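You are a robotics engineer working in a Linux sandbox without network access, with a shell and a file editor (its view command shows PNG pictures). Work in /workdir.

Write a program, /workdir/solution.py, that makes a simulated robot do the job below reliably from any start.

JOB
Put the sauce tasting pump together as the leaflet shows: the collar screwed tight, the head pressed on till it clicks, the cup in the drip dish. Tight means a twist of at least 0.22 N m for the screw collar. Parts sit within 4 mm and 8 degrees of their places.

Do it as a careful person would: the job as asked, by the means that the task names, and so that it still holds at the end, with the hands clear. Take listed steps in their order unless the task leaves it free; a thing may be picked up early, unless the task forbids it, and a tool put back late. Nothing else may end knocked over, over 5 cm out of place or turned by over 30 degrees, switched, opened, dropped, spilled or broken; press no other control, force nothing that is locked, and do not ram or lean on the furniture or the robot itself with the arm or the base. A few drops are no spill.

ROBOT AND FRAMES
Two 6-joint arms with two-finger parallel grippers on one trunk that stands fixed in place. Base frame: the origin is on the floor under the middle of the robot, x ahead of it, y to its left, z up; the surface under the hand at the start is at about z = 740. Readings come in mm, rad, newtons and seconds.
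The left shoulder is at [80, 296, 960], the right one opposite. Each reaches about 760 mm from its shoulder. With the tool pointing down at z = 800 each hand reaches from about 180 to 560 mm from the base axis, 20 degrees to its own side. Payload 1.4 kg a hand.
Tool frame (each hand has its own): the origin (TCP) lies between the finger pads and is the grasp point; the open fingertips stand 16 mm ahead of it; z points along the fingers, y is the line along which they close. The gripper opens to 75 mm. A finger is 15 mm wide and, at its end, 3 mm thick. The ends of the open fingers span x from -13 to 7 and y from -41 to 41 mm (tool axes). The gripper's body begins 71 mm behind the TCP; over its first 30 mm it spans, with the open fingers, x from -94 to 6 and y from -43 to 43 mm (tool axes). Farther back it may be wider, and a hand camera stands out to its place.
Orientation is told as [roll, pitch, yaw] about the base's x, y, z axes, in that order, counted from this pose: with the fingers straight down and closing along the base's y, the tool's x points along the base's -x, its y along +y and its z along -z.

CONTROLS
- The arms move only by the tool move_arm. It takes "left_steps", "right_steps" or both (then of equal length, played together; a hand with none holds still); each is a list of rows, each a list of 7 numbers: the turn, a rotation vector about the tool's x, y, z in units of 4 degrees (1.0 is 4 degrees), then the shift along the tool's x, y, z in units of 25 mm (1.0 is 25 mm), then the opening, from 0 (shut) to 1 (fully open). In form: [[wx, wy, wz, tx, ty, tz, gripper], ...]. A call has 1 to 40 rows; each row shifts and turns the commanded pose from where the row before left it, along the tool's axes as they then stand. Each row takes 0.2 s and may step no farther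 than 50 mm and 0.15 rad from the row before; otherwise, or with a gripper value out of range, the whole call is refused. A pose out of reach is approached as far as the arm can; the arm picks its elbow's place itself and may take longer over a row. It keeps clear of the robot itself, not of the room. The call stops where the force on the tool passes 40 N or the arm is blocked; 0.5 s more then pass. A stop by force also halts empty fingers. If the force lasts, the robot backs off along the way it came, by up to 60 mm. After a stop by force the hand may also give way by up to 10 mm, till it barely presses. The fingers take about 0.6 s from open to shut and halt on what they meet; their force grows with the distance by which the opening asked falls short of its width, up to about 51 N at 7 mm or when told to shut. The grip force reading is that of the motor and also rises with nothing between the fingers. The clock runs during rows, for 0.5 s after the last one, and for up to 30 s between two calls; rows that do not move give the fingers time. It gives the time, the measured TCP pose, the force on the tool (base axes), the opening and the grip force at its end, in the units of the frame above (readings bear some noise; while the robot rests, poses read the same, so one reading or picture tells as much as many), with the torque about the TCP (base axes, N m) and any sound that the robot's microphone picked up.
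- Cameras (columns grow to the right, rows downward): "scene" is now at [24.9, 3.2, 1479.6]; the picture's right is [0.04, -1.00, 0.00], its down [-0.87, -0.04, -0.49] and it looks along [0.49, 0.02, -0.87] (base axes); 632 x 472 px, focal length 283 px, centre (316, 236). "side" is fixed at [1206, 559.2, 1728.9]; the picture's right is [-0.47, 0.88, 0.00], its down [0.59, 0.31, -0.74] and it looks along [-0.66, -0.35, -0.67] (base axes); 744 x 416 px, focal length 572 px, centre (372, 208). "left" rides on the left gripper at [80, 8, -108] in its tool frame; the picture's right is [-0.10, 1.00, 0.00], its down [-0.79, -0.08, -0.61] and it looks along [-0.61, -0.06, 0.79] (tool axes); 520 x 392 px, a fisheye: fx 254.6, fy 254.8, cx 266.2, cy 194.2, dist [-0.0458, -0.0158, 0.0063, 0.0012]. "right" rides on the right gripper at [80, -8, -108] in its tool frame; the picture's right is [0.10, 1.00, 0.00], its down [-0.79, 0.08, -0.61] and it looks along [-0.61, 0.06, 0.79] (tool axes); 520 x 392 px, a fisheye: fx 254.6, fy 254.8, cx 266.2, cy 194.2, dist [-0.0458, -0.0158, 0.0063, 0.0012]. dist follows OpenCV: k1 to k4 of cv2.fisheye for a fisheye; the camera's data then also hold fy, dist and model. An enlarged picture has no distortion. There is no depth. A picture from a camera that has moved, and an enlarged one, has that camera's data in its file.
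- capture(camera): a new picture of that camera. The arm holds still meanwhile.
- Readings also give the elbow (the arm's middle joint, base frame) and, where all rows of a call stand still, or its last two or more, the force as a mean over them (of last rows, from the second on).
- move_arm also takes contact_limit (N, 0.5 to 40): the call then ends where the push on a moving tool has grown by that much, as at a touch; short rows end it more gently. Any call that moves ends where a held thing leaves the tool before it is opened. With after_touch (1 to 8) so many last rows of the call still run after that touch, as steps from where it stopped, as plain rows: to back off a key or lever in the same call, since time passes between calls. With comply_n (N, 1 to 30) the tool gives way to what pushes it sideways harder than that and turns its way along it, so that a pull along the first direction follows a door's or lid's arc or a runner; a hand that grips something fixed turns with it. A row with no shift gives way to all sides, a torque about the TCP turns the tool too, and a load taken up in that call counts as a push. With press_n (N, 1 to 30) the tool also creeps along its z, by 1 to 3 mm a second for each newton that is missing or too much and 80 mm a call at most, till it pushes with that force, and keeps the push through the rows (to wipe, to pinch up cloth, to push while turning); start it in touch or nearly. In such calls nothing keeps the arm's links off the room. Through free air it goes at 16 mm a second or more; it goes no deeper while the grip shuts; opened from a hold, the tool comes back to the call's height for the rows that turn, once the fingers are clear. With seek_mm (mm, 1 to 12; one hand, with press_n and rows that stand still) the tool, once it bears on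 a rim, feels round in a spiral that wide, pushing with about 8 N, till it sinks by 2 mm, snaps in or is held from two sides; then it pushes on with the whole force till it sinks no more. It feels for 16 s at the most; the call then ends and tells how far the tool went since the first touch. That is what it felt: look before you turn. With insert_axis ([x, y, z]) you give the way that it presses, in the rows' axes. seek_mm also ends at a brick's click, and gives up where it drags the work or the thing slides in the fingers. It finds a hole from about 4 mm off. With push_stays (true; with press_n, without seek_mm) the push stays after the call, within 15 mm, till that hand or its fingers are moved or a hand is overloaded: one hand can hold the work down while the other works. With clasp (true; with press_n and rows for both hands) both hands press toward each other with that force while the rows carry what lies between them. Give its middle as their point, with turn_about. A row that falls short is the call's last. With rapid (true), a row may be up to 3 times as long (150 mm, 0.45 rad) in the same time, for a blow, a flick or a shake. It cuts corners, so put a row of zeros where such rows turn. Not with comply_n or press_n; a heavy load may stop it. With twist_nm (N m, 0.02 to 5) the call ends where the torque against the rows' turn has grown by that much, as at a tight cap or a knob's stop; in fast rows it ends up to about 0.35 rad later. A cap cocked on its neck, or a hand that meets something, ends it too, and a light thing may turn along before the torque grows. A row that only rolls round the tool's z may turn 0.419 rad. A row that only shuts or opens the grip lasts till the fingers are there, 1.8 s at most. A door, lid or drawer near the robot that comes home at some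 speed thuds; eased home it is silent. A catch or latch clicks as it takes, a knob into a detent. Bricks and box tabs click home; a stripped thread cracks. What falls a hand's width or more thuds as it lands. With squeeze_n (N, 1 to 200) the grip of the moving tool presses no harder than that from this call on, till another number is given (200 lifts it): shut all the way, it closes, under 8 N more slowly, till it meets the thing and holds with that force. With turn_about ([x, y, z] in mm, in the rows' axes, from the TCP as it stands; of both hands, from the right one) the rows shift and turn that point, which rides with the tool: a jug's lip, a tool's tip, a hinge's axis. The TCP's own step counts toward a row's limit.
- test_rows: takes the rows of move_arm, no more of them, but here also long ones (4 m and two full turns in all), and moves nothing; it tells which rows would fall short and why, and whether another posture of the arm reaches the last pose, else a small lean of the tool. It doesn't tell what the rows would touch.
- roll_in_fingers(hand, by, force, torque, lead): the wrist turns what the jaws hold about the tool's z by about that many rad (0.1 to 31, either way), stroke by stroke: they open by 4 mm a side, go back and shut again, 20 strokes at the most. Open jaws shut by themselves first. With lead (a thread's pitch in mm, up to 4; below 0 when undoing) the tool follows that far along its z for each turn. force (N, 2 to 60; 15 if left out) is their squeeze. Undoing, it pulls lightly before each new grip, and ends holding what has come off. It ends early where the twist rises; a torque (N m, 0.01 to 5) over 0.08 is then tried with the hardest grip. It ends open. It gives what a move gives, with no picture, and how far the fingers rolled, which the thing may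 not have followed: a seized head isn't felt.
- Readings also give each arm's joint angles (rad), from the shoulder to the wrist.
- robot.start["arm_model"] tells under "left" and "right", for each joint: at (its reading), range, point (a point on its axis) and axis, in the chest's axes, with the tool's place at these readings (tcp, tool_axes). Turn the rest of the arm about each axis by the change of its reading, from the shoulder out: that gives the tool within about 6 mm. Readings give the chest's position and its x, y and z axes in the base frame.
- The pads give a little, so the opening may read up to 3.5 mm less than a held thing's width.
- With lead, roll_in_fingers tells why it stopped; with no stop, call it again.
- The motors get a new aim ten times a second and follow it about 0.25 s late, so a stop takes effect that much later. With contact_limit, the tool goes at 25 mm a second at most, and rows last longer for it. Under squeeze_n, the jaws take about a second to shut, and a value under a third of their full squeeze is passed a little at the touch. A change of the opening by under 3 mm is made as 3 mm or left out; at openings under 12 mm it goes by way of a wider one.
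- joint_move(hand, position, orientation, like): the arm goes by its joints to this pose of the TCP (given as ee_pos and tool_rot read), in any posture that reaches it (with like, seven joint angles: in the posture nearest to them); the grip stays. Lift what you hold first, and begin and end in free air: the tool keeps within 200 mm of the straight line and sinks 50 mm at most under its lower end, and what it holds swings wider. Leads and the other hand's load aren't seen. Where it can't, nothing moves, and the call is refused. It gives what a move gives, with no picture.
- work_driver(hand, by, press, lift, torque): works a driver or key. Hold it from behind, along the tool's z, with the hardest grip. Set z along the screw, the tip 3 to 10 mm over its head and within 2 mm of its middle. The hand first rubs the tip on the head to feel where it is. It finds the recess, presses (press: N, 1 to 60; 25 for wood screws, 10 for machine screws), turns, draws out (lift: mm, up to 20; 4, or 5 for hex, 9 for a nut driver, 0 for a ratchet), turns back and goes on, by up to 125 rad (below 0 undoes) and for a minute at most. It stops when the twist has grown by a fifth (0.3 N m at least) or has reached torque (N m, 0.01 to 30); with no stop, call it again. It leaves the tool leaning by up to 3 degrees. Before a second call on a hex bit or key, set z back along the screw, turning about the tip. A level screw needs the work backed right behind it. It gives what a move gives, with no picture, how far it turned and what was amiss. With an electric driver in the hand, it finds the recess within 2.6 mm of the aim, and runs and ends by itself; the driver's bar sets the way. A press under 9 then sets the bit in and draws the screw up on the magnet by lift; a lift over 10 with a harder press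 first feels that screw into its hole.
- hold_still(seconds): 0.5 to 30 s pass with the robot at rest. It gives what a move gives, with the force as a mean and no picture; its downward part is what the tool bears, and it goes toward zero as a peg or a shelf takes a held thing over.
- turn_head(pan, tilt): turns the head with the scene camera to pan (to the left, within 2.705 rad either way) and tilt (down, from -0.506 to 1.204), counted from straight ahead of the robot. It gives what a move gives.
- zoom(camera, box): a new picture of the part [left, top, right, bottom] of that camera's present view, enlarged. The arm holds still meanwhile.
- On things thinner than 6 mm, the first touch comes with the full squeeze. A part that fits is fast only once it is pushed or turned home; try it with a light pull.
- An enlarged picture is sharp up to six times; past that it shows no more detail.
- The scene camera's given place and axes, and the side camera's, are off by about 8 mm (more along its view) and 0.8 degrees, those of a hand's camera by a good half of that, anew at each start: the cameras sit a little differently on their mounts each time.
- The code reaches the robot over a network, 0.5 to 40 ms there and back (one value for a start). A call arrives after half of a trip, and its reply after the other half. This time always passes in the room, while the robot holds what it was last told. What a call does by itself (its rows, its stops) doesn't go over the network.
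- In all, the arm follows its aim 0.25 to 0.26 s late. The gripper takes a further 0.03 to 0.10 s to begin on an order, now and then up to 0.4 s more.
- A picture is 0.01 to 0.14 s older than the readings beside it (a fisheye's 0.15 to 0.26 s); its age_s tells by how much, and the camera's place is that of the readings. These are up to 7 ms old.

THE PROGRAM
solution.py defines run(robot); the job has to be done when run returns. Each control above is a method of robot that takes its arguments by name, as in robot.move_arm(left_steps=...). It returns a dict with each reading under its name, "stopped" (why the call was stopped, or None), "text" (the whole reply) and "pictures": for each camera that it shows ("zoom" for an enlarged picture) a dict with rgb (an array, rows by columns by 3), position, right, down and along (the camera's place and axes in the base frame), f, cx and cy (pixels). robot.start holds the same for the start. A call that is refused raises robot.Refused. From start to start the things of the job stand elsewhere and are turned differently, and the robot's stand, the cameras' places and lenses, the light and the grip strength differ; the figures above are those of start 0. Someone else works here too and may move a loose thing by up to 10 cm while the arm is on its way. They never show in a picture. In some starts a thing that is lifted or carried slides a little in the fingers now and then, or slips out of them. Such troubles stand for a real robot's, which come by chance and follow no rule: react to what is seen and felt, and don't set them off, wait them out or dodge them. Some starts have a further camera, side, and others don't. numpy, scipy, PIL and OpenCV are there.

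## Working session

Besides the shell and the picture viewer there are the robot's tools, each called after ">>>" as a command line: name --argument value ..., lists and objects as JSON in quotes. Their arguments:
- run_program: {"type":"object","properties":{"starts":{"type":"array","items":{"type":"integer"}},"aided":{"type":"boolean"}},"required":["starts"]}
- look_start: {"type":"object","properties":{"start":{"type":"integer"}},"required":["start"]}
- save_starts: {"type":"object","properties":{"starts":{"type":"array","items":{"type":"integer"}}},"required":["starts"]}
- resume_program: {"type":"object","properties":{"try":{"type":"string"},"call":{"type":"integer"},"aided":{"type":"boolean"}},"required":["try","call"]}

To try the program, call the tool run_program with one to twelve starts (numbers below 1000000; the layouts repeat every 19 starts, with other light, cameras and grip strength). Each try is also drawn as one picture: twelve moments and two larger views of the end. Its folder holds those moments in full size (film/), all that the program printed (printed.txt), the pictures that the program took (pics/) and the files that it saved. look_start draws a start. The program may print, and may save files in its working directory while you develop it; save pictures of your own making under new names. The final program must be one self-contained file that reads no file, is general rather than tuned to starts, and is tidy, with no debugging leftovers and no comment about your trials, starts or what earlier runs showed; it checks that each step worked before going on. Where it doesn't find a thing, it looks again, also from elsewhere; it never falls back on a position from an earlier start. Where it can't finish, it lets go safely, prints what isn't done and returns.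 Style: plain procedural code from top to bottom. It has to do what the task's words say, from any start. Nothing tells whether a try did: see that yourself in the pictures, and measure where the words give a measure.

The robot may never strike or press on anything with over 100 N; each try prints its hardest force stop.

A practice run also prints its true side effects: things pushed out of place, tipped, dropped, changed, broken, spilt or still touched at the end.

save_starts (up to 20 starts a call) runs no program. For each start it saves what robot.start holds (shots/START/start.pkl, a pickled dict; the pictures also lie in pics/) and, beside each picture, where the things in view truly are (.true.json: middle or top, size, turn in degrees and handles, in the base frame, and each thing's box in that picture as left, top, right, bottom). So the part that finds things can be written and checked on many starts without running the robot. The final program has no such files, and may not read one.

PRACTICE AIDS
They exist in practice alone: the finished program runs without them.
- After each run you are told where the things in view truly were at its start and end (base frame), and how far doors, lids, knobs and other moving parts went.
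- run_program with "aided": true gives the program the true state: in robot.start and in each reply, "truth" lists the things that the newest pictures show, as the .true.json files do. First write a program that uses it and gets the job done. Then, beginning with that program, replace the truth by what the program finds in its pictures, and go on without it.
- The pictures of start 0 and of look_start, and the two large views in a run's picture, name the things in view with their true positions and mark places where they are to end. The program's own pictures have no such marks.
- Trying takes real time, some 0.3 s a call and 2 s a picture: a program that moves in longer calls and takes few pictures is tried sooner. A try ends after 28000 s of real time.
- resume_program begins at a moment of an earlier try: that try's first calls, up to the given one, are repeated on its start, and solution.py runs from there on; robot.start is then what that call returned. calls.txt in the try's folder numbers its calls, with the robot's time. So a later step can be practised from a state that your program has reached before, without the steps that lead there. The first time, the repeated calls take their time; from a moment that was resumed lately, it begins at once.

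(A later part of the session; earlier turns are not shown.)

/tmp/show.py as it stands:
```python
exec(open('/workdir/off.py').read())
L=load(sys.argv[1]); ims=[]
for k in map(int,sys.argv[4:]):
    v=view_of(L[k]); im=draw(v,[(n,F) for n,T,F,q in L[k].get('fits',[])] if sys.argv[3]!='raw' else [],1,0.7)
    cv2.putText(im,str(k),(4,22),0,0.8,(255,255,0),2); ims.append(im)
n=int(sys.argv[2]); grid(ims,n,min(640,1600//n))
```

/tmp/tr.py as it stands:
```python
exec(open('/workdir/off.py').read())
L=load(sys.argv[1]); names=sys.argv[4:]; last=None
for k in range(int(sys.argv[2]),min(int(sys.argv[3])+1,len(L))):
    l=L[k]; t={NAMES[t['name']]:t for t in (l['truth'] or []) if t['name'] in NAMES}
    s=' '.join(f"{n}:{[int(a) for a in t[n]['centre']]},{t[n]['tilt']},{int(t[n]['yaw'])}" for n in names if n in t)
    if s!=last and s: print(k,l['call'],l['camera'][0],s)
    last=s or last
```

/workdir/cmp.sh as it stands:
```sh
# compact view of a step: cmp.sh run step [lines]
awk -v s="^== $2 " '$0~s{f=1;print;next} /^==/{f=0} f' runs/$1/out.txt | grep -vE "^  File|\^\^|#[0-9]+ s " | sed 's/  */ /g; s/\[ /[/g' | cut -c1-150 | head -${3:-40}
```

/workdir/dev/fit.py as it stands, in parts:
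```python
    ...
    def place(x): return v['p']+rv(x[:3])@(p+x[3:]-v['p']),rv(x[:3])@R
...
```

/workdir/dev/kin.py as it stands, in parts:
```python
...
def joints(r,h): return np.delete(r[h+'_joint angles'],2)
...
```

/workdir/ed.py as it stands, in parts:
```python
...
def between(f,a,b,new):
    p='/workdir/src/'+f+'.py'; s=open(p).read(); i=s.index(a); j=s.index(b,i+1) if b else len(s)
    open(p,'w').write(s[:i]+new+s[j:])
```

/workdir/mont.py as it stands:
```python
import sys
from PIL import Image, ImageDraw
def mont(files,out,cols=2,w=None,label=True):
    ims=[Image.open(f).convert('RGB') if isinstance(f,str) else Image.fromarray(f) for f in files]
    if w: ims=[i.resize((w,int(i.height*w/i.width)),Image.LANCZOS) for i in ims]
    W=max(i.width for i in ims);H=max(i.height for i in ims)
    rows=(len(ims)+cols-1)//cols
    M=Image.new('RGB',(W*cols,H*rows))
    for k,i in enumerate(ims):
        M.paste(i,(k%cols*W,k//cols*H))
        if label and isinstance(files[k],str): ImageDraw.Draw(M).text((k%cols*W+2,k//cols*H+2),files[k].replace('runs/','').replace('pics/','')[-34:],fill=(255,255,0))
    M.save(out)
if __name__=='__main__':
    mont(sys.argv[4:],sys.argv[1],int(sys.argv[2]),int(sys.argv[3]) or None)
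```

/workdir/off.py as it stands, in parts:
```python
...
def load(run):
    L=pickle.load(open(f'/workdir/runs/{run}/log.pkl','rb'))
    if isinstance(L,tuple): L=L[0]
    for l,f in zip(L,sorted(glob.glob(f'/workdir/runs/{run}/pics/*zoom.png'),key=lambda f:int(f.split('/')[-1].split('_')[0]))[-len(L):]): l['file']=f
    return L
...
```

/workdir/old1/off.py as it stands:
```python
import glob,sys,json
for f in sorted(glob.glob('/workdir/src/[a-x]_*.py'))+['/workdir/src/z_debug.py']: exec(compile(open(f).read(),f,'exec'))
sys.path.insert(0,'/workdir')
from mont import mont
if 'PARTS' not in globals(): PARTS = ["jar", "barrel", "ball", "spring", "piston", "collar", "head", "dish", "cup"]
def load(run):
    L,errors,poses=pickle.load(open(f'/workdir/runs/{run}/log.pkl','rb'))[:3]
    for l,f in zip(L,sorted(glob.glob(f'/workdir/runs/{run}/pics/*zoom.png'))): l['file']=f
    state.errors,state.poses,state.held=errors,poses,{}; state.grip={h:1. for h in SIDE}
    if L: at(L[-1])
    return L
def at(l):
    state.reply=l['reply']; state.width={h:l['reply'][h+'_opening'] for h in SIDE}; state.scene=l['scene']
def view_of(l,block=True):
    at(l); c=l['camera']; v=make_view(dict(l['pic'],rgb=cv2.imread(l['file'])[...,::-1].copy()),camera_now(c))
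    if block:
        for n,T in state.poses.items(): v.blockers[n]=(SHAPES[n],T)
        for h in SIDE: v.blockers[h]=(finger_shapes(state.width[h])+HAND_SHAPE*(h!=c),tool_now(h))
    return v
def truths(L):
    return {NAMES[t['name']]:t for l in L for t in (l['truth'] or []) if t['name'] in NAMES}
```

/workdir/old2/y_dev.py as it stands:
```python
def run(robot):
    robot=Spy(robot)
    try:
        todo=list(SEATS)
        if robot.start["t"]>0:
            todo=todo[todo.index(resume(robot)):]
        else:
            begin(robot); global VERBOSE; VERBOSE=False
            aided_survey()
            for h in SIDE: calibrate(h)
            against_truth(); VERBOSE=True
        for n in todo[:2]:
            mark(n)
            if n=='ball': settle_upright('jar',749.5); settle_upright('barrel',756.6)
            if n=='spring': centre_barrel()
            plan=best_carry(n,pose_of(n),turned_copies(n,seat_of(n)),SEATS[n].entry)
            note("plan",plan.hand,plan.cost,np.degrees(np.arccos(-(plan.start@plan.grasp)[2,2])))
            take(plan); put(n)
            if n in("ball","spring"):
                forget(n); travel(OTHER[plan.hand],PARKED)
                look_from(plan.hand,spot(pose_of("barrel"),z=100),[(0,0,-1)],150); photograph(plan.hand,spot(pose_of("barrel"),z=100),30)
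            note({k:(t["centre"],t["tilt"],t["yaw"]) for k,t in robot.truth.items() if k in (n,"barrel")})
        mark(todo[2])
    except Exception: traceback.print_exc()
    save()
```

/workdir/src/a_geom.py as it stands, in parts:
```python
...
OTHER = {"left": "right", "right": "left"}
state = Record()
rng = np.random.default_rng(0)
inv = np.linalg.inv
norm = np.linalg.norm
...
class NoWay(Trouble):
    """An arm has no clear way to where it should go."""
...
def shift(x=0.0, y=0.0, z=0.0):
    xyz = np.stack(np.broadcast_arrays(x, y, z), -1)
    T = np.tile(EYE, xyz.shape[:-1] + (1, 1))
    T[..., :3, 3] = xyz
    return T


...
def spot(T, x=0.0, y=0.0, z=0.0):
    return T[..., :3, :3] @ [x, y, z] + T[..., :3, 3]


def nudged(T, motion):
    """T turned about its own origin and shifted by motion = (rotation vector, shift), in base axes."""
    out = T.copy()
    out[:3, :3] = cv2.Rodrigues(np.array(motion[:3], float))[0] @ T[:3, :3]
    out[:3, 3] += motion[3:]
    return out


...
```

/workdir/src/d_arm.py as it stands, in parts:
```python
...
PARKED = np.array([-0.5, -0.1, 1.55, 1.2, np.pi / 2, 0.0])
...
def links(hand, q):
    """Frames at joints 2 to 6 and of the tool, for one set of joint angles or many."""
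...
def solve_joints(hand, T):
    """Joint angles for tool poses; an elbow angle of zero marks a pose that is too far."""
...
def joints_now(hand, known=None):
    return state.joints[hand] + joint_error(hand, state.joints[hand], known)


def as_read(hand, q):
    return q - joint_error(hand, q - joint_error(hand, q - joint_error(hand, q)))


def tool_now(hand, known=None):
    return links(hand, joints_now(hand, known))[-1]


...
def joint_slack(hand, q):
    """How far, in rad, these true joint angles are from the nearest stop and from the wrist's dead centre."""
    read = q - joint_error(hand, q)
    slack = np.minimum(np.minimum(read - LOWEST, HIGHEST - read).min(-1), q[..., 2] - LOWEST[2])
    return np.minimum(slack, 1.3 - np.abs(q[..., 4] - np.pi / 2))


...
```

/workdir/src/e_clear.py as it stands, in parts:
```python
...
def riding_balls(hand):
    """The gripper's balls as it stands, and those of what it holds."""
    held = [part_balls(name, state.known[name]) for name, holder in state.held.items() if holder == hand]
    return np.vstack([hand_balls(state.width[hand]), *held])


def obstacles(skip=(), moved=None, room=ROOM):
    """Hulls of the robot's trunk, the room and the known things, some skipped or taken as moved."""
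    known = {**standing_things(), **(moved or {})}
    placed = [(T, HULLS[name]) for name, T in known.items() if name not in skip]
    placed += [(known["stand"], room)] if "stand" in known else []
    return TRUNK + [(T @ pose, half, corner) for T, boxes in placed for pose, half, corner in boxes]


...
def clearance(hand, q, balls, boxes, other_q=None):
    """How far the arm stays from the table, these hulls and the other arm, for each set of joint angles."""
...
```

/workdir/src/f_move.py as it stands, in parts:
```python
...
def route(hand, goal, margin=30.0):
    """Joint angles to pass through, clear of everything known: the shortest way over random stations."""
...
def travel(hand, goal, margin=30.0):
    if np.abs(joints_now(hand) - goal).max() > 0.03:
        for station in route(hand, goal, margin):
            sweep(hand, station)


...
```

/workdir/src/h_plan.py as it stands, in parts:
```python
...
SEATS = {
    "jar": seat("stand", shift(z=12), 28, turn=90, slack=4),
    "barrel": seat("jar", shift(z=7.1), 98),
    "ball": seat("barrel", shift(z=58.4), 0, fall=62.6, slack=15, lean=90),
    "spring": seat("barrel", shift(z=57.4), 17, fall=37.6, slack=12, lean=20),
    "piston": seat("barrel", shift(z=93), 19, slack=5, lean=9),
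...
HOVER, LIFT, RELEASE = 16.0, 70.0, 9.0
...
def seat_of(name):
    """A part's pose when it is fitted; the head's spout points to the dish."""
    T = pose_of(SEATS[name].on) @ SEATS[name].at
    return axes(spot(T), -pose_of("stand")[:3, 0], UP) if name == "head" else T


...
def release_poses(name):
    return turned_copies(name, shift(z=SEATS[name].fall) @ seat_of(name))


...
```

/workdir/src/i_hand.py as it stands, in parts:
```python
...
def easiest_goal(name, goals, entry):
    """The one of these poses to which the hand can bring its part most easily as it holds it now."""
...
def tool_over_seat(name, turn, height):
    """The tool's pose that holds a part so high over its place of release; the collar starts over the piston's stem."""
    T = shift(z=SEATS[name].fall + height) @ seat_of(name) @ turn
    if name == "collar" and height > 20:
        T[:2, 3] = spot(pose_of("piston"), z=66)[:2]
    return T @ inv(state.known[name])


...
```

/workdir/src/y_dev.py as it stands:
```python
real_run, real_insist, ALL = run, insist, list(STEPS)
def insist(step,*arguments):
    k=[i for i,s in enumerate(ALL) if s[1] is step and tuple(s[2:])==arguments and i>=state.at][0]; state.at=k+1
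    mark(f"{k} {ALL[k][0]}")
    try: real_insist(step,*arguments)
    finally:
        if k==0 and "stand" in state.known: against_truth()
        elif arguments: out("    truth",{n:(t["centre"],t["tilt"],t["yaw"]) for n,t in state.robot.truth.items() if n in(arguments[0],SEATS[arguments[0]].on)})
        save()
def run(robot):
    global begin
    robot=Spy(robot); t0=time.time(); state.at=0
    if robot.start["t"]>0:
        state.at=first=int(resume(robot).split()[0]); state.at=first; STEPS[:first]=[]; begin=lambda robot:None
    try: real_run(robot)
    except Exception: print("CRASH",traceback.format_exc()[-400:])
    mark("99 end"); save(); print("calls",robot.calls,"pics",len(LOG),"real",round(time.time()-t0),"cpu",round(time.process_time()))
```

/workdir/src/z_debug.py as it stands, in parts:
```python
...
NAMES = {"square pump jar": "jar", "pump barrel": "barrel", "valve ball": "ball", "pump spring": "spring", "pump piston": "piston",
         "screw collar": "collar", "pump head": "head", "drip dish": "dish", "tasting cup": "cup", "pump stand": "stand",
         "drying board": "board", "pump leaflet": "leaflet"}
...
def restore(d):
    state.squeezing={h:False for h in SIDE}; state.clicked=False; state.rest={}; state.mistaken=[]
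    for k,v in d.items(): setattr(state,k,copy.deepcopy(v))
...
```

```bash
cd /workdir; python /tmp/tr.py 033_start58 58 63 ball barrel board piston; python - <<'E'
exec(open('/workdir/off.py').read())
L=load('033_start58')
for k in range(57,65):
    l=L[k]; restore(l['state']); t={NAMES[t['name']]:t for t in (l['truth'] or []) if t['name'] in NAMES}
    print(k,l['call'],round(l['state']['reply']['t'],1),l['camera'],spot(tool_now('left')),t.get('ball',{}).get('centre'),t.get('barrel',{}).get('centre'))
E
sed -n 215,227p runs/033_start58/calls.txt | tr '\n' ';'; python /tmp/show.py 033_start58 3 raw 57 58 59 61 62 63
```

```text
58 196 l ball:[229, 81, 754],0,-109 barrel:[315, 197, 761],81,48 board:[311, 136, 767],0,-87 piston:[468, 27, 773],0,-121
63 226 l ball:[1827, 1163, 6],156,-13 barrel:[312, 197, 824],81,48 board:[311, 136, 767],0,-87 piston:[468, 27, 773],0,-121
57 192 221.7 scene [ 327.89  444.57 1077.33] [229.0, 81.0, 754.0] [315.0, 197.0, 761.0]
58 196 228.1 left [357.24 161.39 855.9 ] [229.0, 81.0, 754.0] [315.0, 197.0, 761.0]
59 200 230.8 left [358.89 161.13 853.01] [229.0, 81.0, 754.0] [315.0, 197.0, 761.0]
60 207 236.4 left [358.9  161.75 817.75] [229.0, 81.0, 754.0] [315.0, 197.0, 761.0]
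61 211 239.6 left [358.56 161.77 797.09] [229.0, 81.0, 754.0] [315.0, 197.0, 761.0]
62 222 247.6 left [358.92 160.31 783.77] [229.0, 81.0, 754.0] [315.0, 197.0, 761.0]
63 226 253.1 left [357.54 161.41 845.56] [1827.0, 1163.0, 6.0] [312.0, 197.0, 824.0]
64 230 259.3 left [436.82 -98.12 984.56] [2962.0, 1891.0, 6.0] [444.0, -101.0, 927.0]
215 242.7 s move_arm;216 243.5 s move_arm;217 244.2 s move_arm;218 245.0 s move_arm;219 245.8 s move_arm;220 246.6 s move_arm;221 247.6 s hold_still;222 247.7 s zoom;223 249.8 s move_arm;224 252.1 s move_arm;225 253.1 s hold_still;226 253.2 s zoom;227 256.5 s move_arm;
```

View /workdir/m.png

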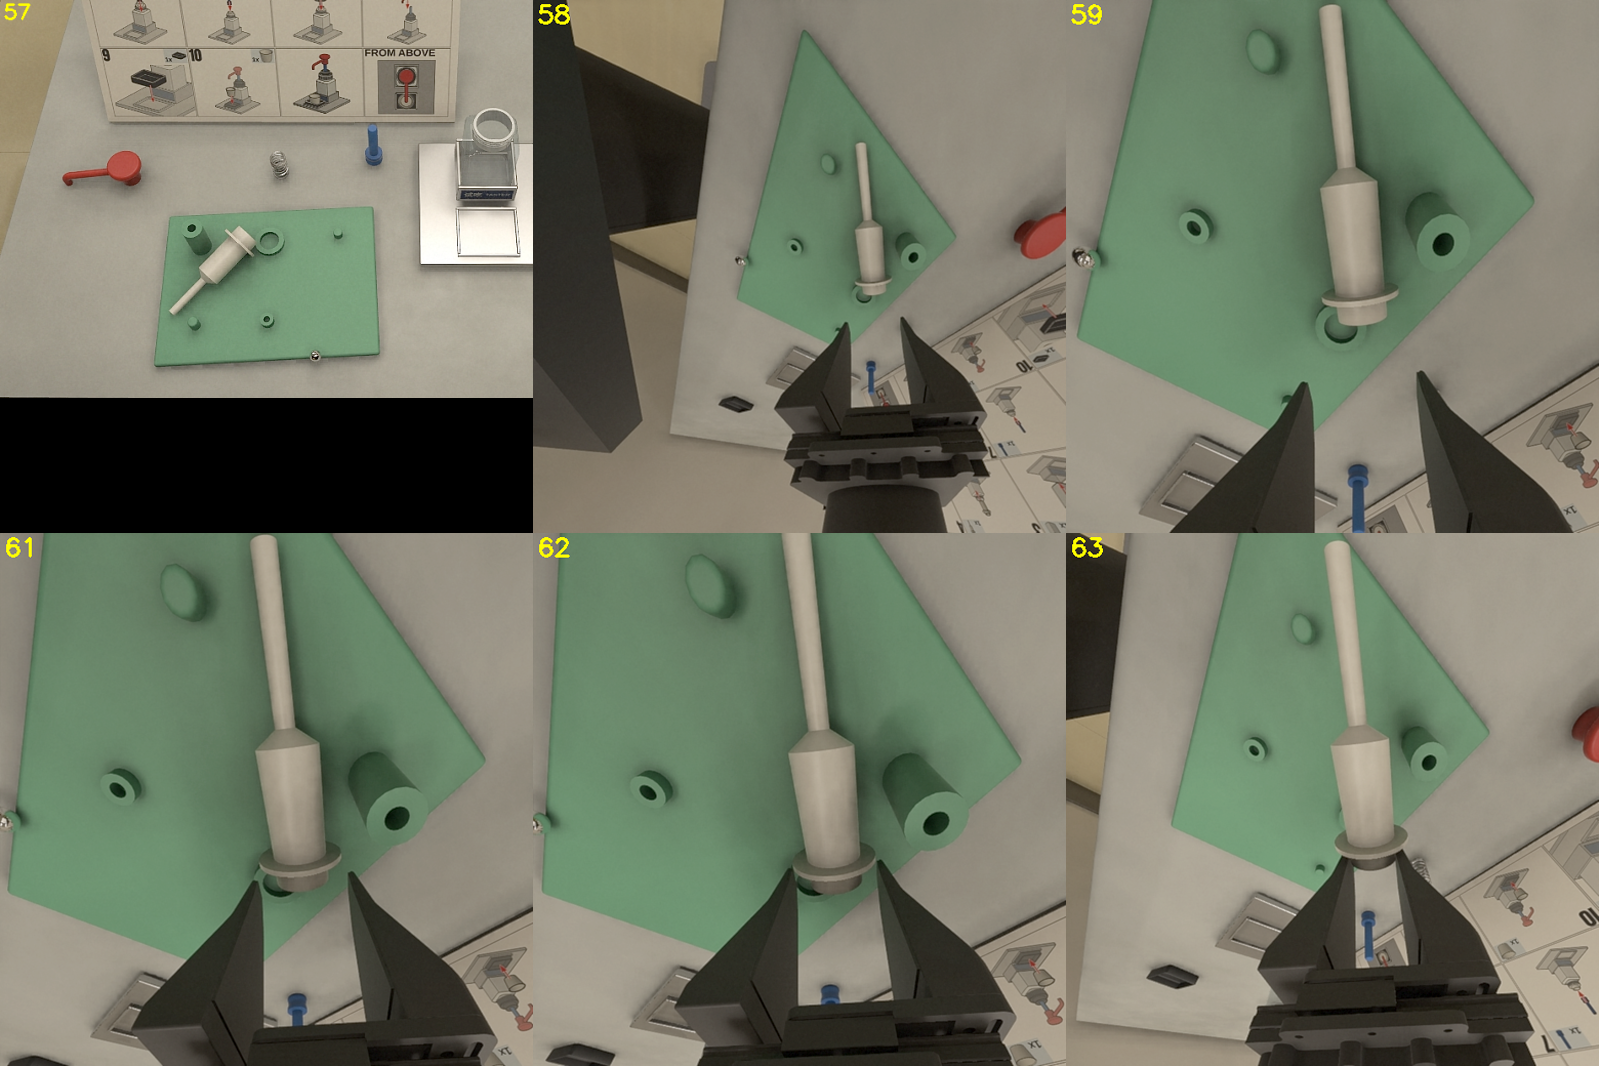

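```bash
cd /workdir; cat > /tmp/tr.py <<'E'
exec(open('/workdir/off.py').read())
L=load(sys.argv[1]); names=sys.argv[4:]; last={}
for k in range(int(sys.argv[2]),min(int(sys.argv[3])+1,len(L))):
    l=L[k]; t={NAMES[t['name']]:t for t in (l['truth'] or []) if t['name'] in NAMES}
    now={n:f"{n}:{[int(a) for a in t[n]['centre']]},{t[n]['tilt']},{int(t[n]['yaw'])}" for n in names if n in t}
    s=' '.join(v for n,v in now.items() if last.get(n)!=v); last.update(now)
    if s: print(k,l['call'],l['camera'][0],s)
E
python /tmp/tr.py 031_start39 0 200 ball board | head -20; grep -n "^==\|!!" runs/031_start39/out.txt | head; grep -n "^==\|!!" runs/028_start1/out.txt | head;  python /tmp/tr.py 028_start1 0 200 ball board | head; python - <<'E'
import json
T=json.load(open('/workdir/truth19.json'))
for k,t in T.items():
    b=t['valve ball']['centre']; d=t.get('drying board')
    if d:
        import numpy as np
        a=np.radians(d['yaw']+90); v=np.array(b[:2])-d['centre'][:2]; l=[v@[np.cos(a),np.sin(a)],v@[-np.sin(a),np.cos(a)]]
        print(k,b,np.round(np.abs(l)-[85,115]))
E
```

```text
0 5 s ball:[229, 81, 754],0,-109
23 31 l board:[311, 136, 767],0,-87
76 322 r ball:[221, 80, 746],89,-95
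77 329 s ball:[226, 77, 746],116,-76
1:== 0 the look round at call 0 t 0
41:== 1 the jar in the stand at call 75 t 104
84:== 2 the barrel in the jar at call 165 t 186
131:== 3 the ball in the barrel at call 288 t 295
242:== 99 end at call 433 t 380
25:== 99 end at call 27 t 5
0 5 s ball:[229, 81, 754],0,-109
0 [296.0, 395.0, 746.0] [ 39. -15.]
1 [229.0, 81.0, 754.0] [ -0. -64.]
2 [249.0, 118.0, 746.0] [-64.  43.]
3 [226.0, 472.0, 746.0] [ 9. 12.]
4 [312.0, 212.0, 754.0] [-10. -27.]
5 [364.0, 215.0, 754.0] [-78. -43.]
6 [237.0, 65.0, 746.0] [48. 15.]
7 [240.0, 76.0, 746.0] [89. 55.]
8 [229.0, 246.0, 746.0] [ 66. -80.]
9 [349.0, 190.0, 746.0] [-7.  9.]
10 [354.0, 329.0, 746.0] [-51.  19.]
11 [574.0, -24.0, 746.0] [ 78. 130.]
12 [427.0, 17.0, 746.0] [-28.  13.]
13 [199.0, 128.0, 746.0] [ 56. -36.]
14 [301.0, -103.0, 746.0] [ 27. 236.]
15 [272.0, 319.0, 754.0] [-29. -53.]
16 [443.0, 394.0, 754.0] [-45.  -3.]Traceback (most recent call last):
  File "<stdin>", line 4, in <module>
KeyError: 'valve ball'
```

```bash
cd /workdir; sh cmp.sh 033_start63 11 200 | grep -v "^ #" | head -40;  sh cmp.sh 033_start60 7 200 | tail -n +32 | head -36; sh cmp.sh 033_start64 7 300 | grep -B7 "cannot be lined" | head -20
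```

```text
== 11 the dish in its frame at call 1839 t 1895
 plan right True 0.83 60 48.25
 take: missing -0.65 lag [1.43 -3.82 0.43]
 width 59.8 force 13.5
 grasp off [-0.34 -0.22 -0.17 -1.49 0.17 -1.83]
 goal cost 0.94
 TROUBLE there is no clear way for the right arm
 goal cost 0.86
 TROUBLE there is no clear way for the right arm
 goal cost 35.2
 TROUBLE the dish lies badly in the fingers
 goal cost 0.98
 TROUBLE there is no clear way for the right arm
 goal cost 1.1
 TROUBLE there is no clear way for the right arm
 goal cost 13.34
 TROUBLE the dish lies badly in the fingers
 goal cost 1.18
 TROUBLE there is no clear way for the right arm
 goal cost 1.22
 TROUBLE there is no clear way for the right arm
 goal cost 13.28
 TROUBLE the dish lies badly in the fingers
 goal cost 0.99
 off [0.1 -0.18 -0.23 0.42 0.44 2.83]
 off [0.18 -0.04 1.4 1.25 1.31 1.55]
 off [0.29 -0.37 2.14 -0.28 1.88 1.7 ]
 off [0.07 1.25 0.42 -1.26 -0.35 -0. ]
 off [-0.82 -0.69 1.23 0.65 0.84 0.28]
 fit: lag [-5.6 -6.5 -8.12]
 fit: off [-0.19 -0.83 -1.41 3.2 0.99 1.03]
 in seat [-1.97 0.91 -0.59 -0.06 -1.59 0.38]
 truth {'dish': ([368.0, -49.0, 758.0], 0, -90.0), 'stand': ([408.0, -50.0, 760.0], 0, -90.0)}
 #166 l collar q0.77 sh0.25 s0 d[-0.2 0. 0.2][-0.1 -0.1 -1.1]
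 off [-0.23 -0.24 0.44 0.36 -0.38 0.25]
 TROUBLE the collar does not pass over the piston's stem
 #167 r collar q0.83 sh0.94 s0 d[0.1 -0.1 -0.6][0. 0.1 0.5]
 goal cost 0.28
 #168 r collar q0.82 sh0.94 s0 d[0. -0.1 -0.3][0. 0. 0.1]
 #169 r jar q0.36 sh0.21 s0 d[0.1 0.1 0. ][-0.5 0.3 -0.1]
 #169 r jar q0.33 sh0.22 s0 d[0.1 0. 0.1][-0.7 0.3 -0. ]
 #169 r collar q0.90 sh0.94 s0 d[-0.1 0.2 0.1][-0.1 -0. 0.2]
 #170 l jar q0.61 sh0.38 s0 d[-0. 0.3 -0.1][-0.9 0. -0.4]
 #170 l collar q0.70 sh0.62 s2 d[-0.3 -0.5 0.2][-0.7 0.5 -2.1]
 off [0.35 0.11 -0.34 0.79 -0.32 1.38]
 #171 r jar q0.35 sh0.19 s0 d[-0.1 -0. 0. ][0.1 -0.3 -0.1]
 #171 r jar q0.49 sh0.27 s12 d[-0.1 0. 0. ][-7.8 -1.5 -0.7]
 #171 r collar q0.90 sh0.94 s0 d[-0. 0.1 0.3][-0.1 0. 0.7]
 #172 l jar q0.23 sh0.37 s20 d[0.1 -0.4 0.6][5.6 0.9 -0.1]
 #172 l collar q0.73 sh0.61 s2 d[-0.2 -0.2 0.2][-0.9 0.4 -1.4]
 off [-0.05 0.15 -0.11 0.37 0.07 -0.01]
 TROUBLE the collar does not pass over the piston's stem
 #173 r collar q0.82 sh0.94 s0 d[0.1 0.1 0.1][0.1 0. 0.5]
 goal cost 0.05
 #174 r collar q0.71 sh0.94 s0 d[0.7 -0.6 -0. ][-0.1 0. -0. ]
 #175 r collar q0.09 sh1.00 s2 d[-0.8 -1.5 -0.4][2.9 6.4 -1.7]
 located collar 0.78 scene [424.43 -208.73 755. ] [0. 0. -1.]
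 TROUBLE no hand can get at the collar
 located collar 0.77 scene [422.33 -208.48 755. ] [0. 0. -1.]
 TROUBLE no hand can get at the collar
 located collar 0.77 scene [422.3 -208.43 755. ] [0. 0. -1.]
 TROUBLE no hand can get at the collar
 located collar 0.75 scene [424.19 -209.49 755. ] [0. 0. -1.]
 TROUBLE no hand can get at the collar
 located collar 0.74 scene [424.18 -209.45 755. ] [0. 0. -1.]
 TROUBLE no hand can get at the collar
 located collar 0.75 scene [424.17 -209.42 755. ] [0. 0. -1.]
 TROUBLE no hand can get at the collar
 located collar 0.74 scene [424.16 -209.39 755. ] [0. 0. -1.]
 #183 r collar q0.61 sh1.00 s0 d[0. 0. -0.][-0. -0. 0.]
 #184 r jar q0.37 sh0.78 s1 d[0.1 -0.1 -0.1][1.3 0.8 1. ]
 #184 r jar q0.37 sh0.78 s0 d[0.1 -0.1 -0.2][1.4 0.9 0.8]
 #184 r collar q0.62 sh1.00 s0 d[0.1 -0. 0. ][0.1 0.2 -0. ]
 #185 l jar q0.30 sh0.60 s2 d[-0.2 0.3 -0.5][-3.3 -1.8 0.5]
 #185 l jar q0.31 sh0.59 s2 d[-0.1 0.3 -0.6][-3.3 -1.9 0.4]
 #185 l collar q0.62 sh0.61 s3 d[-0.5 0.4 0. ][-3.7 -0.7 -1.1]
 TROUBLE the collar cannot be lined up with the jar
--
 off [0.32 -0.13 -0.19 0.93 0.76 0.21]
 #190 r jar q0.34 sh0.76 s0 d[0. -0.1 0. ][1. 0.6 0.7]
 #190 r jar q0.34 sh0.70 s0 d[-0. -0.1 0.1][1.1 0.7 0.4]
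 #190 r collar q0.61 sh1.00 s0 d[0. 0.1 -0.1][0.2 0.2 -0.1]
 #191 l jar q0.34 sh0.57 s1 d[-0. 0.1 -0.2][-0.6 -1.3 0.7]
 #191 l jar q0.35 sh0.54 s1 d[0. 0.1 -0.3][-0.5 -1.6 0.4]
 #191 l collar q0.61 sh0.63 s1 d[-0.2 -0. -0.1][-1.1 -0.3 -0.4]
 TROUBLE the collar cannot be lined up with the jar
--
 #193 r collar q0.61 sh1.00 s0 d[0. 0.1 -0. ][0.1 0.1 -0.1]
 #194 r jar q0.37 sh0.64 s0 d[0. 0. 0.][0.7 0.4 0.4]
```

```bash
cd /workdir; python /tmp/tr.py 033_start60 160 185 collar jar; cat > /tmp/rt.py <<'E'
exec(open('/workdir/off.py').read())
import time
for run,name in (('033_start63','dish'),('033_start63','cup'),('033_start64','cup')):
  L=load(run); T=open(f'runs/{run}/printed.txt').read()
  calls=[int(l.split()[0]) for l in T.split('\n') if 'no clear way' in l and 'TROUBLE' in l]
  for c in calls:
    k=[i for i,l in enumerate(L) if l['call']<=c][-1]; restore(L[k]['state'])
    if name not in state.held: continue
    hand=state.held[name]; place=SEATS[name]; state.joints[OTHER[hand]]=as_read(OTHER[hand],PARKED)
    turn = inv(shift(z=place.fall) @ seat_of(name)) @ easiest_goal(name, release_poses(name), place.entry)
    q=solve_joints(hand, tool_over_seat(name, turn, place.entry + HOVER)); t=time.time()
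    try: r=len(route(hand,q))
    except NoWay: r='NOWAY'
    ups=solve_joints(hand,shift(z=np.arange(0,130,20.))@links(hand,q)[-1])
    print(run,c,k,hand,r,round(time.time()-t,1),'ends',clearance(hand,np.array([joints_now(hand),q]),riding_balls(hand),obstacles()).round(),'up',clearance(hand,ups,riding_balls(hand),obstacles()).round(),joint_slack(hand,ups).round(2),'q',q.round(1),joints_now(hand).round(1))
E
python /tmp/rt.py
```

```text
160 723 l collar:[395, 100, 945],6,148 jar:[390, 101, 802],0,0
161 728 r collar:[397, 98, 938],1,150
163 742 r collar:[395, 99, 934],1,151
165 749 r collar:[395, 100, 937],0,151
167 771 r collar:[397, 99, 906],2,151 jar:[391, 101, 802],0,0
168 777 r collar:[397, 99, 943],2,151
169 786 r collar:[395, 100, 947],1,152
171 792 r collar:[395, 99, 939],1,152
173 815 r collar:[398, 98, 906],1,151
174 822 r collar:[443, -222, 793],90,-122
175 835 r collar:[411, -208, 754],180,-177
033_start63 1879 292 right NOWAY 25.9 ends [60.  6.] up [ 6.  6. 13. 13. 18. 23. 22.] [0.67 0.67 0.67 0.67 0.67 0.67 0.67] q [ 0.9  0.4  2.3 -0.2  2.2  0.7] [-0.5  0.4  2.   0.6  0.7 -1.4]
033_start63 1885 293 right NOWAY 26.0 ends [60.  7.] up [ 7.  9. 13. 13. 18. 23. 22.] [0.64 0.64 0.64 0.64 0.64 0.64 0.64] q [ 0.9  0.4  2.4 -0.3  2.2  0.7] [-0.5  0.4  2.   0.5  0.7 -1.3]
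033_start63 1896 295 right NOWAY 25.5 ends [60.  7.] up [ 7. 12. 12. 12. 12. 18. 22.] [0.55 0.55 0.55 0.55 0.55 0.55 0.55] q [ 1.   0.4  2.4 -0.4  2.3  0.7] [-0.5  0.4  2.1  0.5  0.7 -1.3]
033_start63 1902 296 right NOWAY 25.9 ends [60.  7.] up [ 7. 12. 12. 12. 12. 20. 22.] [0.57 0.57 0.57 0.57 0.57 0.57 0.57] q [ 1.   0.4  2.4 -0.4  2.3  0.7] [-0.5  0.3  2.1  0.5  0.7 -1.3]
033_start63 1913 298 right 2 24.0 ends [52.  7.] up [ 7. 12. 12. 12. 12. 20. 22.] [0.57 0.57 0.57 0.57 0.57 0.57 0.57] q [ 1.   0.4  2.4 -0.4  2.3  0.7] [-0.4  0.3  2.2  0.4  0.7 -1.2]
033_start63 1919 299 right NOWAY 25.2 ends [46.  7.] up [ 7. 11. 11. 11. 12. 18. 22.] [0.55 0.55 0.55 0.55 0.55 0.55 0.55] q [ 1.   0.4  2.4 -0.4  2.3  0.7] [-0.4  0.2  2.3  0.4  0.8 -1.2]
033_start63 2066 324 left 3 1.2 ends [-2.  8.] up [ 8. 13. 13. 10.  3. -4. -6.] [0.74 0.75 0.77 0.8  0.83 0.87 0.87] q [ 0.7  0.5  2.3 -0.6  1.1 -0.3] [ 1.1  1.1  1.3 -0.2  2.1  0.4]
033_start64 2069 331 right NOWAY 18.4 ends [54. 16.] up [16. 22. 23. 19. 10. -3. -5.] [0.47 0.47 0.47 0.47 0.47 0.44 0.38] q [ 1.2  1.   1.4  0.8  2.4 -1.5] [ 0.5  0.9  1.4  0.7  2.4 -1.8]
033_start64 2074 332 right 4 1.5 ends [54. 16.] up [16. 22. 23. 18. 10. -3. -5.] [0.47 0.47 0.47 0.47 0.47 0.41 0.34] q [ 1.2  1.   1.4  0.9  2.4 -1.5] [ 0.5  0.9  1.4  0.7  2.4 -1.8]
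```

```bash
cd /workdir; cat ed.py; cat > /tmp/e.py <<'E'
from ed import *
between('src/f_move.py','def route(hand','def travel(hand','''def way_out(hand, q, balls, boxes, margin):
    """Joint angles that lead from q, step by step, to where the arm is clear by the margin."""
    way, gap = [q], clearance(hand, q, balls, boxes)
    for _ in range(6):
        if gap < margin:
            motions = rng.normal(0, [0.12] * 3 + [35] * 3, (200, 6))
            ends = solve_joints(hand, np.array([nudged(links(hand, way[-1])[-1], motion) for motion in motions]))
            ends = ends[(joint_slack(hand, ends) > 0.05) & (norm(ends - way[-1], axis=1) < 0.8)]
            gaps = clearance(hand, np.linspace(way[-1], np.vstack([ends, way[-1]]), 11)[1:], balls, boxes)
            best = np.argmax(np.minimum(gaps[-1], margin + 5) + 0.3 * gaps.mean(0) + 8 * np.minimum(gaps.min(0) - gap, 0))
            if best < len(ends):
                way, gap = way + [ends[best]], gaps[-1, best]
    return way


def route(hand, goal, margin=30.0):
    """Joint angles to pass through, clear of everything known: the shortest way over random stations."""
    balls, boxes = riding_balls(hand), obstacles()
    for count, scatter, margin in ((0, 0, margin), (120, 0.25, margin), (200, 0.5, margin), (250, 0.8, 15), (250, 0.4, 12)):
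        out, back = (way_out(hand, q, balls, boxes, margin) if count else [q] for q in (joints_now(hand), goal))
        ends = np.array([out[-1], back[-1]])
        extra = ends[0] + rng.random((count, 1)) * (ends[1] - ends[0]) + rng.normal(0, scatter, (count, 6))
        extra = np.vstack([extra, PARKED])
        nodes = np.vstack([ends, extra[(joint_slack(hand, extra) > 0.05) & (clearance(hand, extra, balls, boxes) > margin)]])
        end_gaps, weights = clearance(hand, ends, balls, boxes), [1.5, 1.5, 1.2, 0.8, 0.6, 0.4]
        lengths, cleared = cdist(nodes * weights, nodes * weights) + 0.1, set()
        for _ in range(1 + count):
            before = shortest_path(lengths, indices=1, return_predecessors=True)[1]
            if before[0] < 0:
                break
            way = [0]
            while way[-1] != 1:
                way.append(before[way[-1]])
            legs = [leg for leg in zip(way, way[1:]) if leg not in cleared]
            if not legs:
                return [*out[1:], *nodes[way[1:-1]], *back[::-1]]
            a, b = legs[0]
            line = np.linspace(nodes[a], nodes[b], int(lengths[a, b] / 0.05) + 3)
            from_ends = cdist(spot(links(hand, line)[-1]), spot(links(hand, ends)[-1]))
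            needed = np.minimum(margin, (np.minimum(end_gaps, 0.6 * end_gaps) - 1 + 0.15 * from_ends).min(1))
            if (clearance(hand, line, balls, boxes) > needed).all():
                cleared.add((a, b))
            else:
                lengths[a, b] = lengths[b, a] = 0
    raise NoWay(f"there is no clear way for the {hand} arm")


''')
E
python /tmp/e.py; sed -n '/^def way_out/,/^def travel/p' src/f_move.py | tail -5; python /tmp/rt.py | cut -c1-60
```

```text
def sub(f,a,b,n=1):
    p='/workdir/src/'+f+'.py'; s=open(p).read()
    assert s.count(a)>=1,(f,a)
    assert n!=1 or s.count(a)==1,(f,a,s.count(a))
    open(p,'w').write(s.replace(a,b))
def between(f,a,b,new):
    p='/workdir/src/'+f+'.py'; s=open(p).read(); i=s.index(a); j=s.index(b,i+1) if b else len(s)
    open(p,'w').write(s[:i]+new+s[j:])
033_start63 1879 292 right NOWAY 28.9 ends [60.  6.] up [ 6.
033_start63 1885 293 right NOWAY 28.7 ends [60.  7.] up [ 7.
033_start63 1896 295 right NOWAY 26.5 ends [60.  7.] up [ 7.
033_start63 1902 296 right NOWAY 25.3 ends [60.  7.] up [ 7.
033_start63 1913 298 right 2 24.6 ends [52.  7.] up [ 7. 12.
033_start63 1919 299 right NOWAY 27.1 ends [46.  7.] up [ 7.
033_start63 2066 324 left 3 1.2 ends [-2.  8.] up [ 8. 13. 1
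033_start64 2069 331 right NOWAY 17.2 ends [54. 16.] up [16.
033_start64 2074 332 right 4 1.3 ends [54. 16.] up [16. 22. Traceback (most recent call last):
  File "/tmp/e.py", line 1, in <module>
    from ed import *
  File "/tmp/ed.py", line 110, in <module>
    kin=s[:s.index('# ---------------------------------------------------------------- keeping clear')]
           ~~~~~~~^^^^^^^^^^^^^^^^^^^^^^^^^^^^^^^^^^^^^^^^^^^^^^^^^^^^^^^^^^^^^^^^^^^^^^^^^^^^^^^^^^^^
ValueError: substring not found
```

```bash
cd /workdir; sed -n 1,8p /tmp/ed.py | cut -c1-200; grep -n "open(" /tmp/ed.py | cut -c1-160; ls -la --time-style=full-iso src | cut -c24-; cat src/[a-x]_*.py src/z_debug.py src/y_dev.py | diff - runs/033_start58/solution.py && echo same
```

```text
p='/workdir/src/a_geom.py'; s=open(p).read()
a=s.index('def spread('); b=s.index('# ---------------------------------------------------------------- shapes')
s=s[:a]+'''def lever(offset):
    """Turns a motion about one point into the same motion about the point at this offset from it."""
    return np.block([[np.eye(3), np.zeros((3, 3))], [np.cross(np.eye(3), offset).T, np.eye(3)]])


def spread(lean, turn, across, height, pivot=(0, 0, 0)):
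1:p='/workdir/src/a_geom.py'; s=open(p).read()
16:open(p,'w').write(s)
18:p='/workdir/src/c_vision.py'; s=open(p).read()
107:open(p,'w').write(s)
109:s=open('/workdir/src/d_arm.py').read()
243:open('/workdir/src/d_arm.py','w').write(kin)
247:open('/workdir/src/e_clear.py','w').write(clear)
249:open('/workdir/src/f_move.py','w').write('''# ---------------------------------------------------------------- moving

nt  4096 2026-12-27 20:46:32.799002293 +0000 .
nt  4096 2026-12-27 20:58:04.022523345 +0000 ..
nt 10371 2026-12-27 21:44:29.104174119 +0000 a_geom.py
nt  3849 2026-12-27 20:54:10.564161313 +0000 b_shapes.py
nt  8572 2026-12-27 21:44:29.105007580 +0000 c_vision.py
nt  7659 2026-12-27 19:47:14.107462621 +0000 d_arm.py
nt  4996 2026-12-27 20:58:04.011483057 +0000 e_clear.py
nt  7814 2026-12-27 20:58:04.014339399 +0000 f_move.py
nt  5518 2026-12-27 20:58:04.012399598 +0000 g_look.py
nt 11306 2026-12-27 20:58:04.012627408 +0000 h_find.py
nt  9705 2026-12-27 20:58:04.013330248 +0000 h_plan.py
nt 14077 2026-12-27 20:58:04.014985770 +0000 i_hand.py
nt  3874 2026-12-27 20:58:04.015280940 +0000 j_screw.py
nt  4048 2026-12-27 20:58:04.015465270 +0000 k_job.py
nt  1663 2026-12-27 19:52:40.142865945 +0000 y_cup.py
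nt   957 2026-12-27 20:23:10.428232041 +0000 y_dev.py
nt   938 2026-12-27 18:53:49.739515750 +0000 y_dev2.py
nt   706 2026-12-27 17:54:19.155273061 +0000 y_grip.py
nt  1246 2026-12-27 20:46:32.803002294 +0000 y_probe.py
nt   689 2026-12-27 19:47:14.111420224 +0000 y_survey.py
nt  5364 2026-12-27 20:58:04.014480089 +0000 z_debug.py
93,97d92
< def lever(offset):
<     """Turns a motion about one point into the same motion about the point at this offset from it."""
<     return np.block([[np.eye(3), np.zeros((3, 3))], [np.cross(np.eye(3), offset).T, np.eye(3)]])
< 
< 
103a99,103
> def along(offset):
>     """The covariance of a pose that is in doubt by this offset, either way."""
>     return np.outer(np.r_[0, 0, 0, offset], np.r_[0, 0, 0, offset])
> 
> 
383c383,390
< def slide_onto_edges(view, T, points, tangents, cov):
---
> def add_window(total, image, pixel):
>     """Adds the part of an image that lies about a pixel."""
>     u, v = np.round(pixel).astype(int) - len(total) // 2
>     window = image[max(v, 0):max(v + len(total), 0), max(u, 0):max(u + len(total), 0)]
>     total[max(-v, 0):max(-v, 0) + window.shape[0], max(-u, 0):max(-u, 0) + window.shape[1]] += window
> 
> 
> def slide_onto_edges(view, T, points, tangents, cov, against):
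391,393c398,400
<     for (u, v), k in zip(np.round(pixels).astype(int) - span, direction_bins(normals)):
<         window = view.layers[k, max(v, 0):max(v + 2 * span + 1, 0), max(u, 0):max(u + 2 * span + 1, 0)]
<         score[max(-v, 0):max(-v, 0) + window.shape[0], max(-u, 0):max(-u, 0) + window.shape[1]] += window
---
>     for pixel, k in zip(pixels, direction_bins(normals)):
>         add_window(score, view.layers[k], pixel)
>     add_window(score, -len(points) * against, project(view, spot(T)))
405,406c412,413
<     Returns the pose, the share of its edges that match, and what the picture alone says about the pose:
<     rows whose product with (motion from T, 1) is the misfit.
---
>     Returns the pose, the share of its edges that match (less if they all run one way), and what the picture
>     alone says about the pose: rows whose product with (motion from T, 1) is the misfit.
419,420c426,427
<         across, along = (np.sqrt((g * g).mean(-1)) for g in (gx * nx + gy * ny, gx * ny - gy * nx))
<         edge = np.maximum(across - along, 0)
---
>         across, askew = (np.sqrt((g * g).mean(-1)) for g in (gx * nx + gy * ny, gx * ny - gy * nx))
>         edge = np.maximum(across - askew, 0)
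437,438c444,456
<     quality = float((strength * np.exp(-left ** 2 / 3)).mean())
<     return Record(T=T, quality=quality, share=share, rows=rows, middle=world.mean(0))
---
>     match, facing = strength * np.exp(-left ** 2 / 3), (normals @ RADIAL[:50:4, :2].T) ** 4
>     weakest = ((match @ facing + 2 * match.mean()) / (facing.sum(0) + 2)).min()
>     return Record(T=T, quality=min(match.mean(), 2.2 * weakest), share=share, rows=rows, middle=world.mean(0))
> 
> 
> def clutter(view, name, T):
>     """For each pixel, how much speaks against a ball there: a spring's coils match its outline, but go on beyond."""
>     if name != "ball" or not shape_of(name)[0].in_open:
>         return np.zeros(view.size[::-1], np.float32)
>     radius = 6 * view.f / ((spot(T) - spot(view.T)) @ view.T[:3, 2])
>     distance = np.hypot(*np.mgrid[(slice(-int(1.7 * radius) - 1, int(1.7 * radius) + 2),) * 2]) / radius
>     halo = (np.abs(distance - 1.5) < 0.2).astype(np.float32)
>     return 2 * np.maximum(cv2.filter2D(view.layers.max(0), -1, halo / max(halo.sum(), 1)) - 0.6, 0)
452c470,471
<     starts = [slide_onto_edges(view, nudged(T, motion), points, tangents, cov) for motion in [np.zeros(6), *motions]]
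---
>     against = clutter(view, name, T)
>     starts = [slide_onto_edges(view, nudged(T, motion), points, tangents, cov, against) for motion in [np.zeros(6), *motions]]
454a474,475
>     for fit in fits:
>         fit.quality -= sample(against, project(view, spot(fit.T))[None, None]).item()
455a477,478
> 
> 
```

```bash
cd /workdir; rm /tmp/ed.py; python - <<'E'
s=open('runs/033_start58/solution.py').read()
b=open('src/b_shapes.py').read(); d=open('src/d_arm.py').read()
i=s.index(b); j=s.index(d)
open('src/a_geom.py','w').write(s[:i]); open('src/c_vision.py','w').write(s[i+len(b):j])
E
cat src/[a-x]_*.py src/z_debug.py src/y_dev.py | diff - runs/033_start58/solution.py && echo same
mkdir -p bak; cp -r src bak/033; sed -i "s#'src/f_move.py'#'f_move'#" /tmp/e.py; python - < /tmp/e.py; python /tmp/rt.py | cut -c1-60
```

```text
same
033_start63 1879 292 right 4 2.8 ends [60.  6.] up [ 6.  6. 
033_start63 1885 293 right 4 4.1 ends [60.  7.] up [ 7.  9. 
033_start63 1896 295 right 5 4.3 ends [60.  7.] up [ 7. 12. 
033_start63 1902 296 right 5 4.3 ends [60.  7.] up [ 7. 12. 
033_start63 1913 298 right 5 4.5 ends [52.  7.] up [ 7. 12. 
033_start63 1919 299 right 5 5.2 ends [46.  7.] up [ 7. 11. 
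033_start63 2066 324 left 4 2.7 ends [-2.  8.] up [ 8. 13. 1
033_start64 2069 331 right 4 3.9 ends [54. 16.] up [16. 22. 
033_start64 2074 332 right 4 2.0 ends [54. 16.] up [16. 22. 
```

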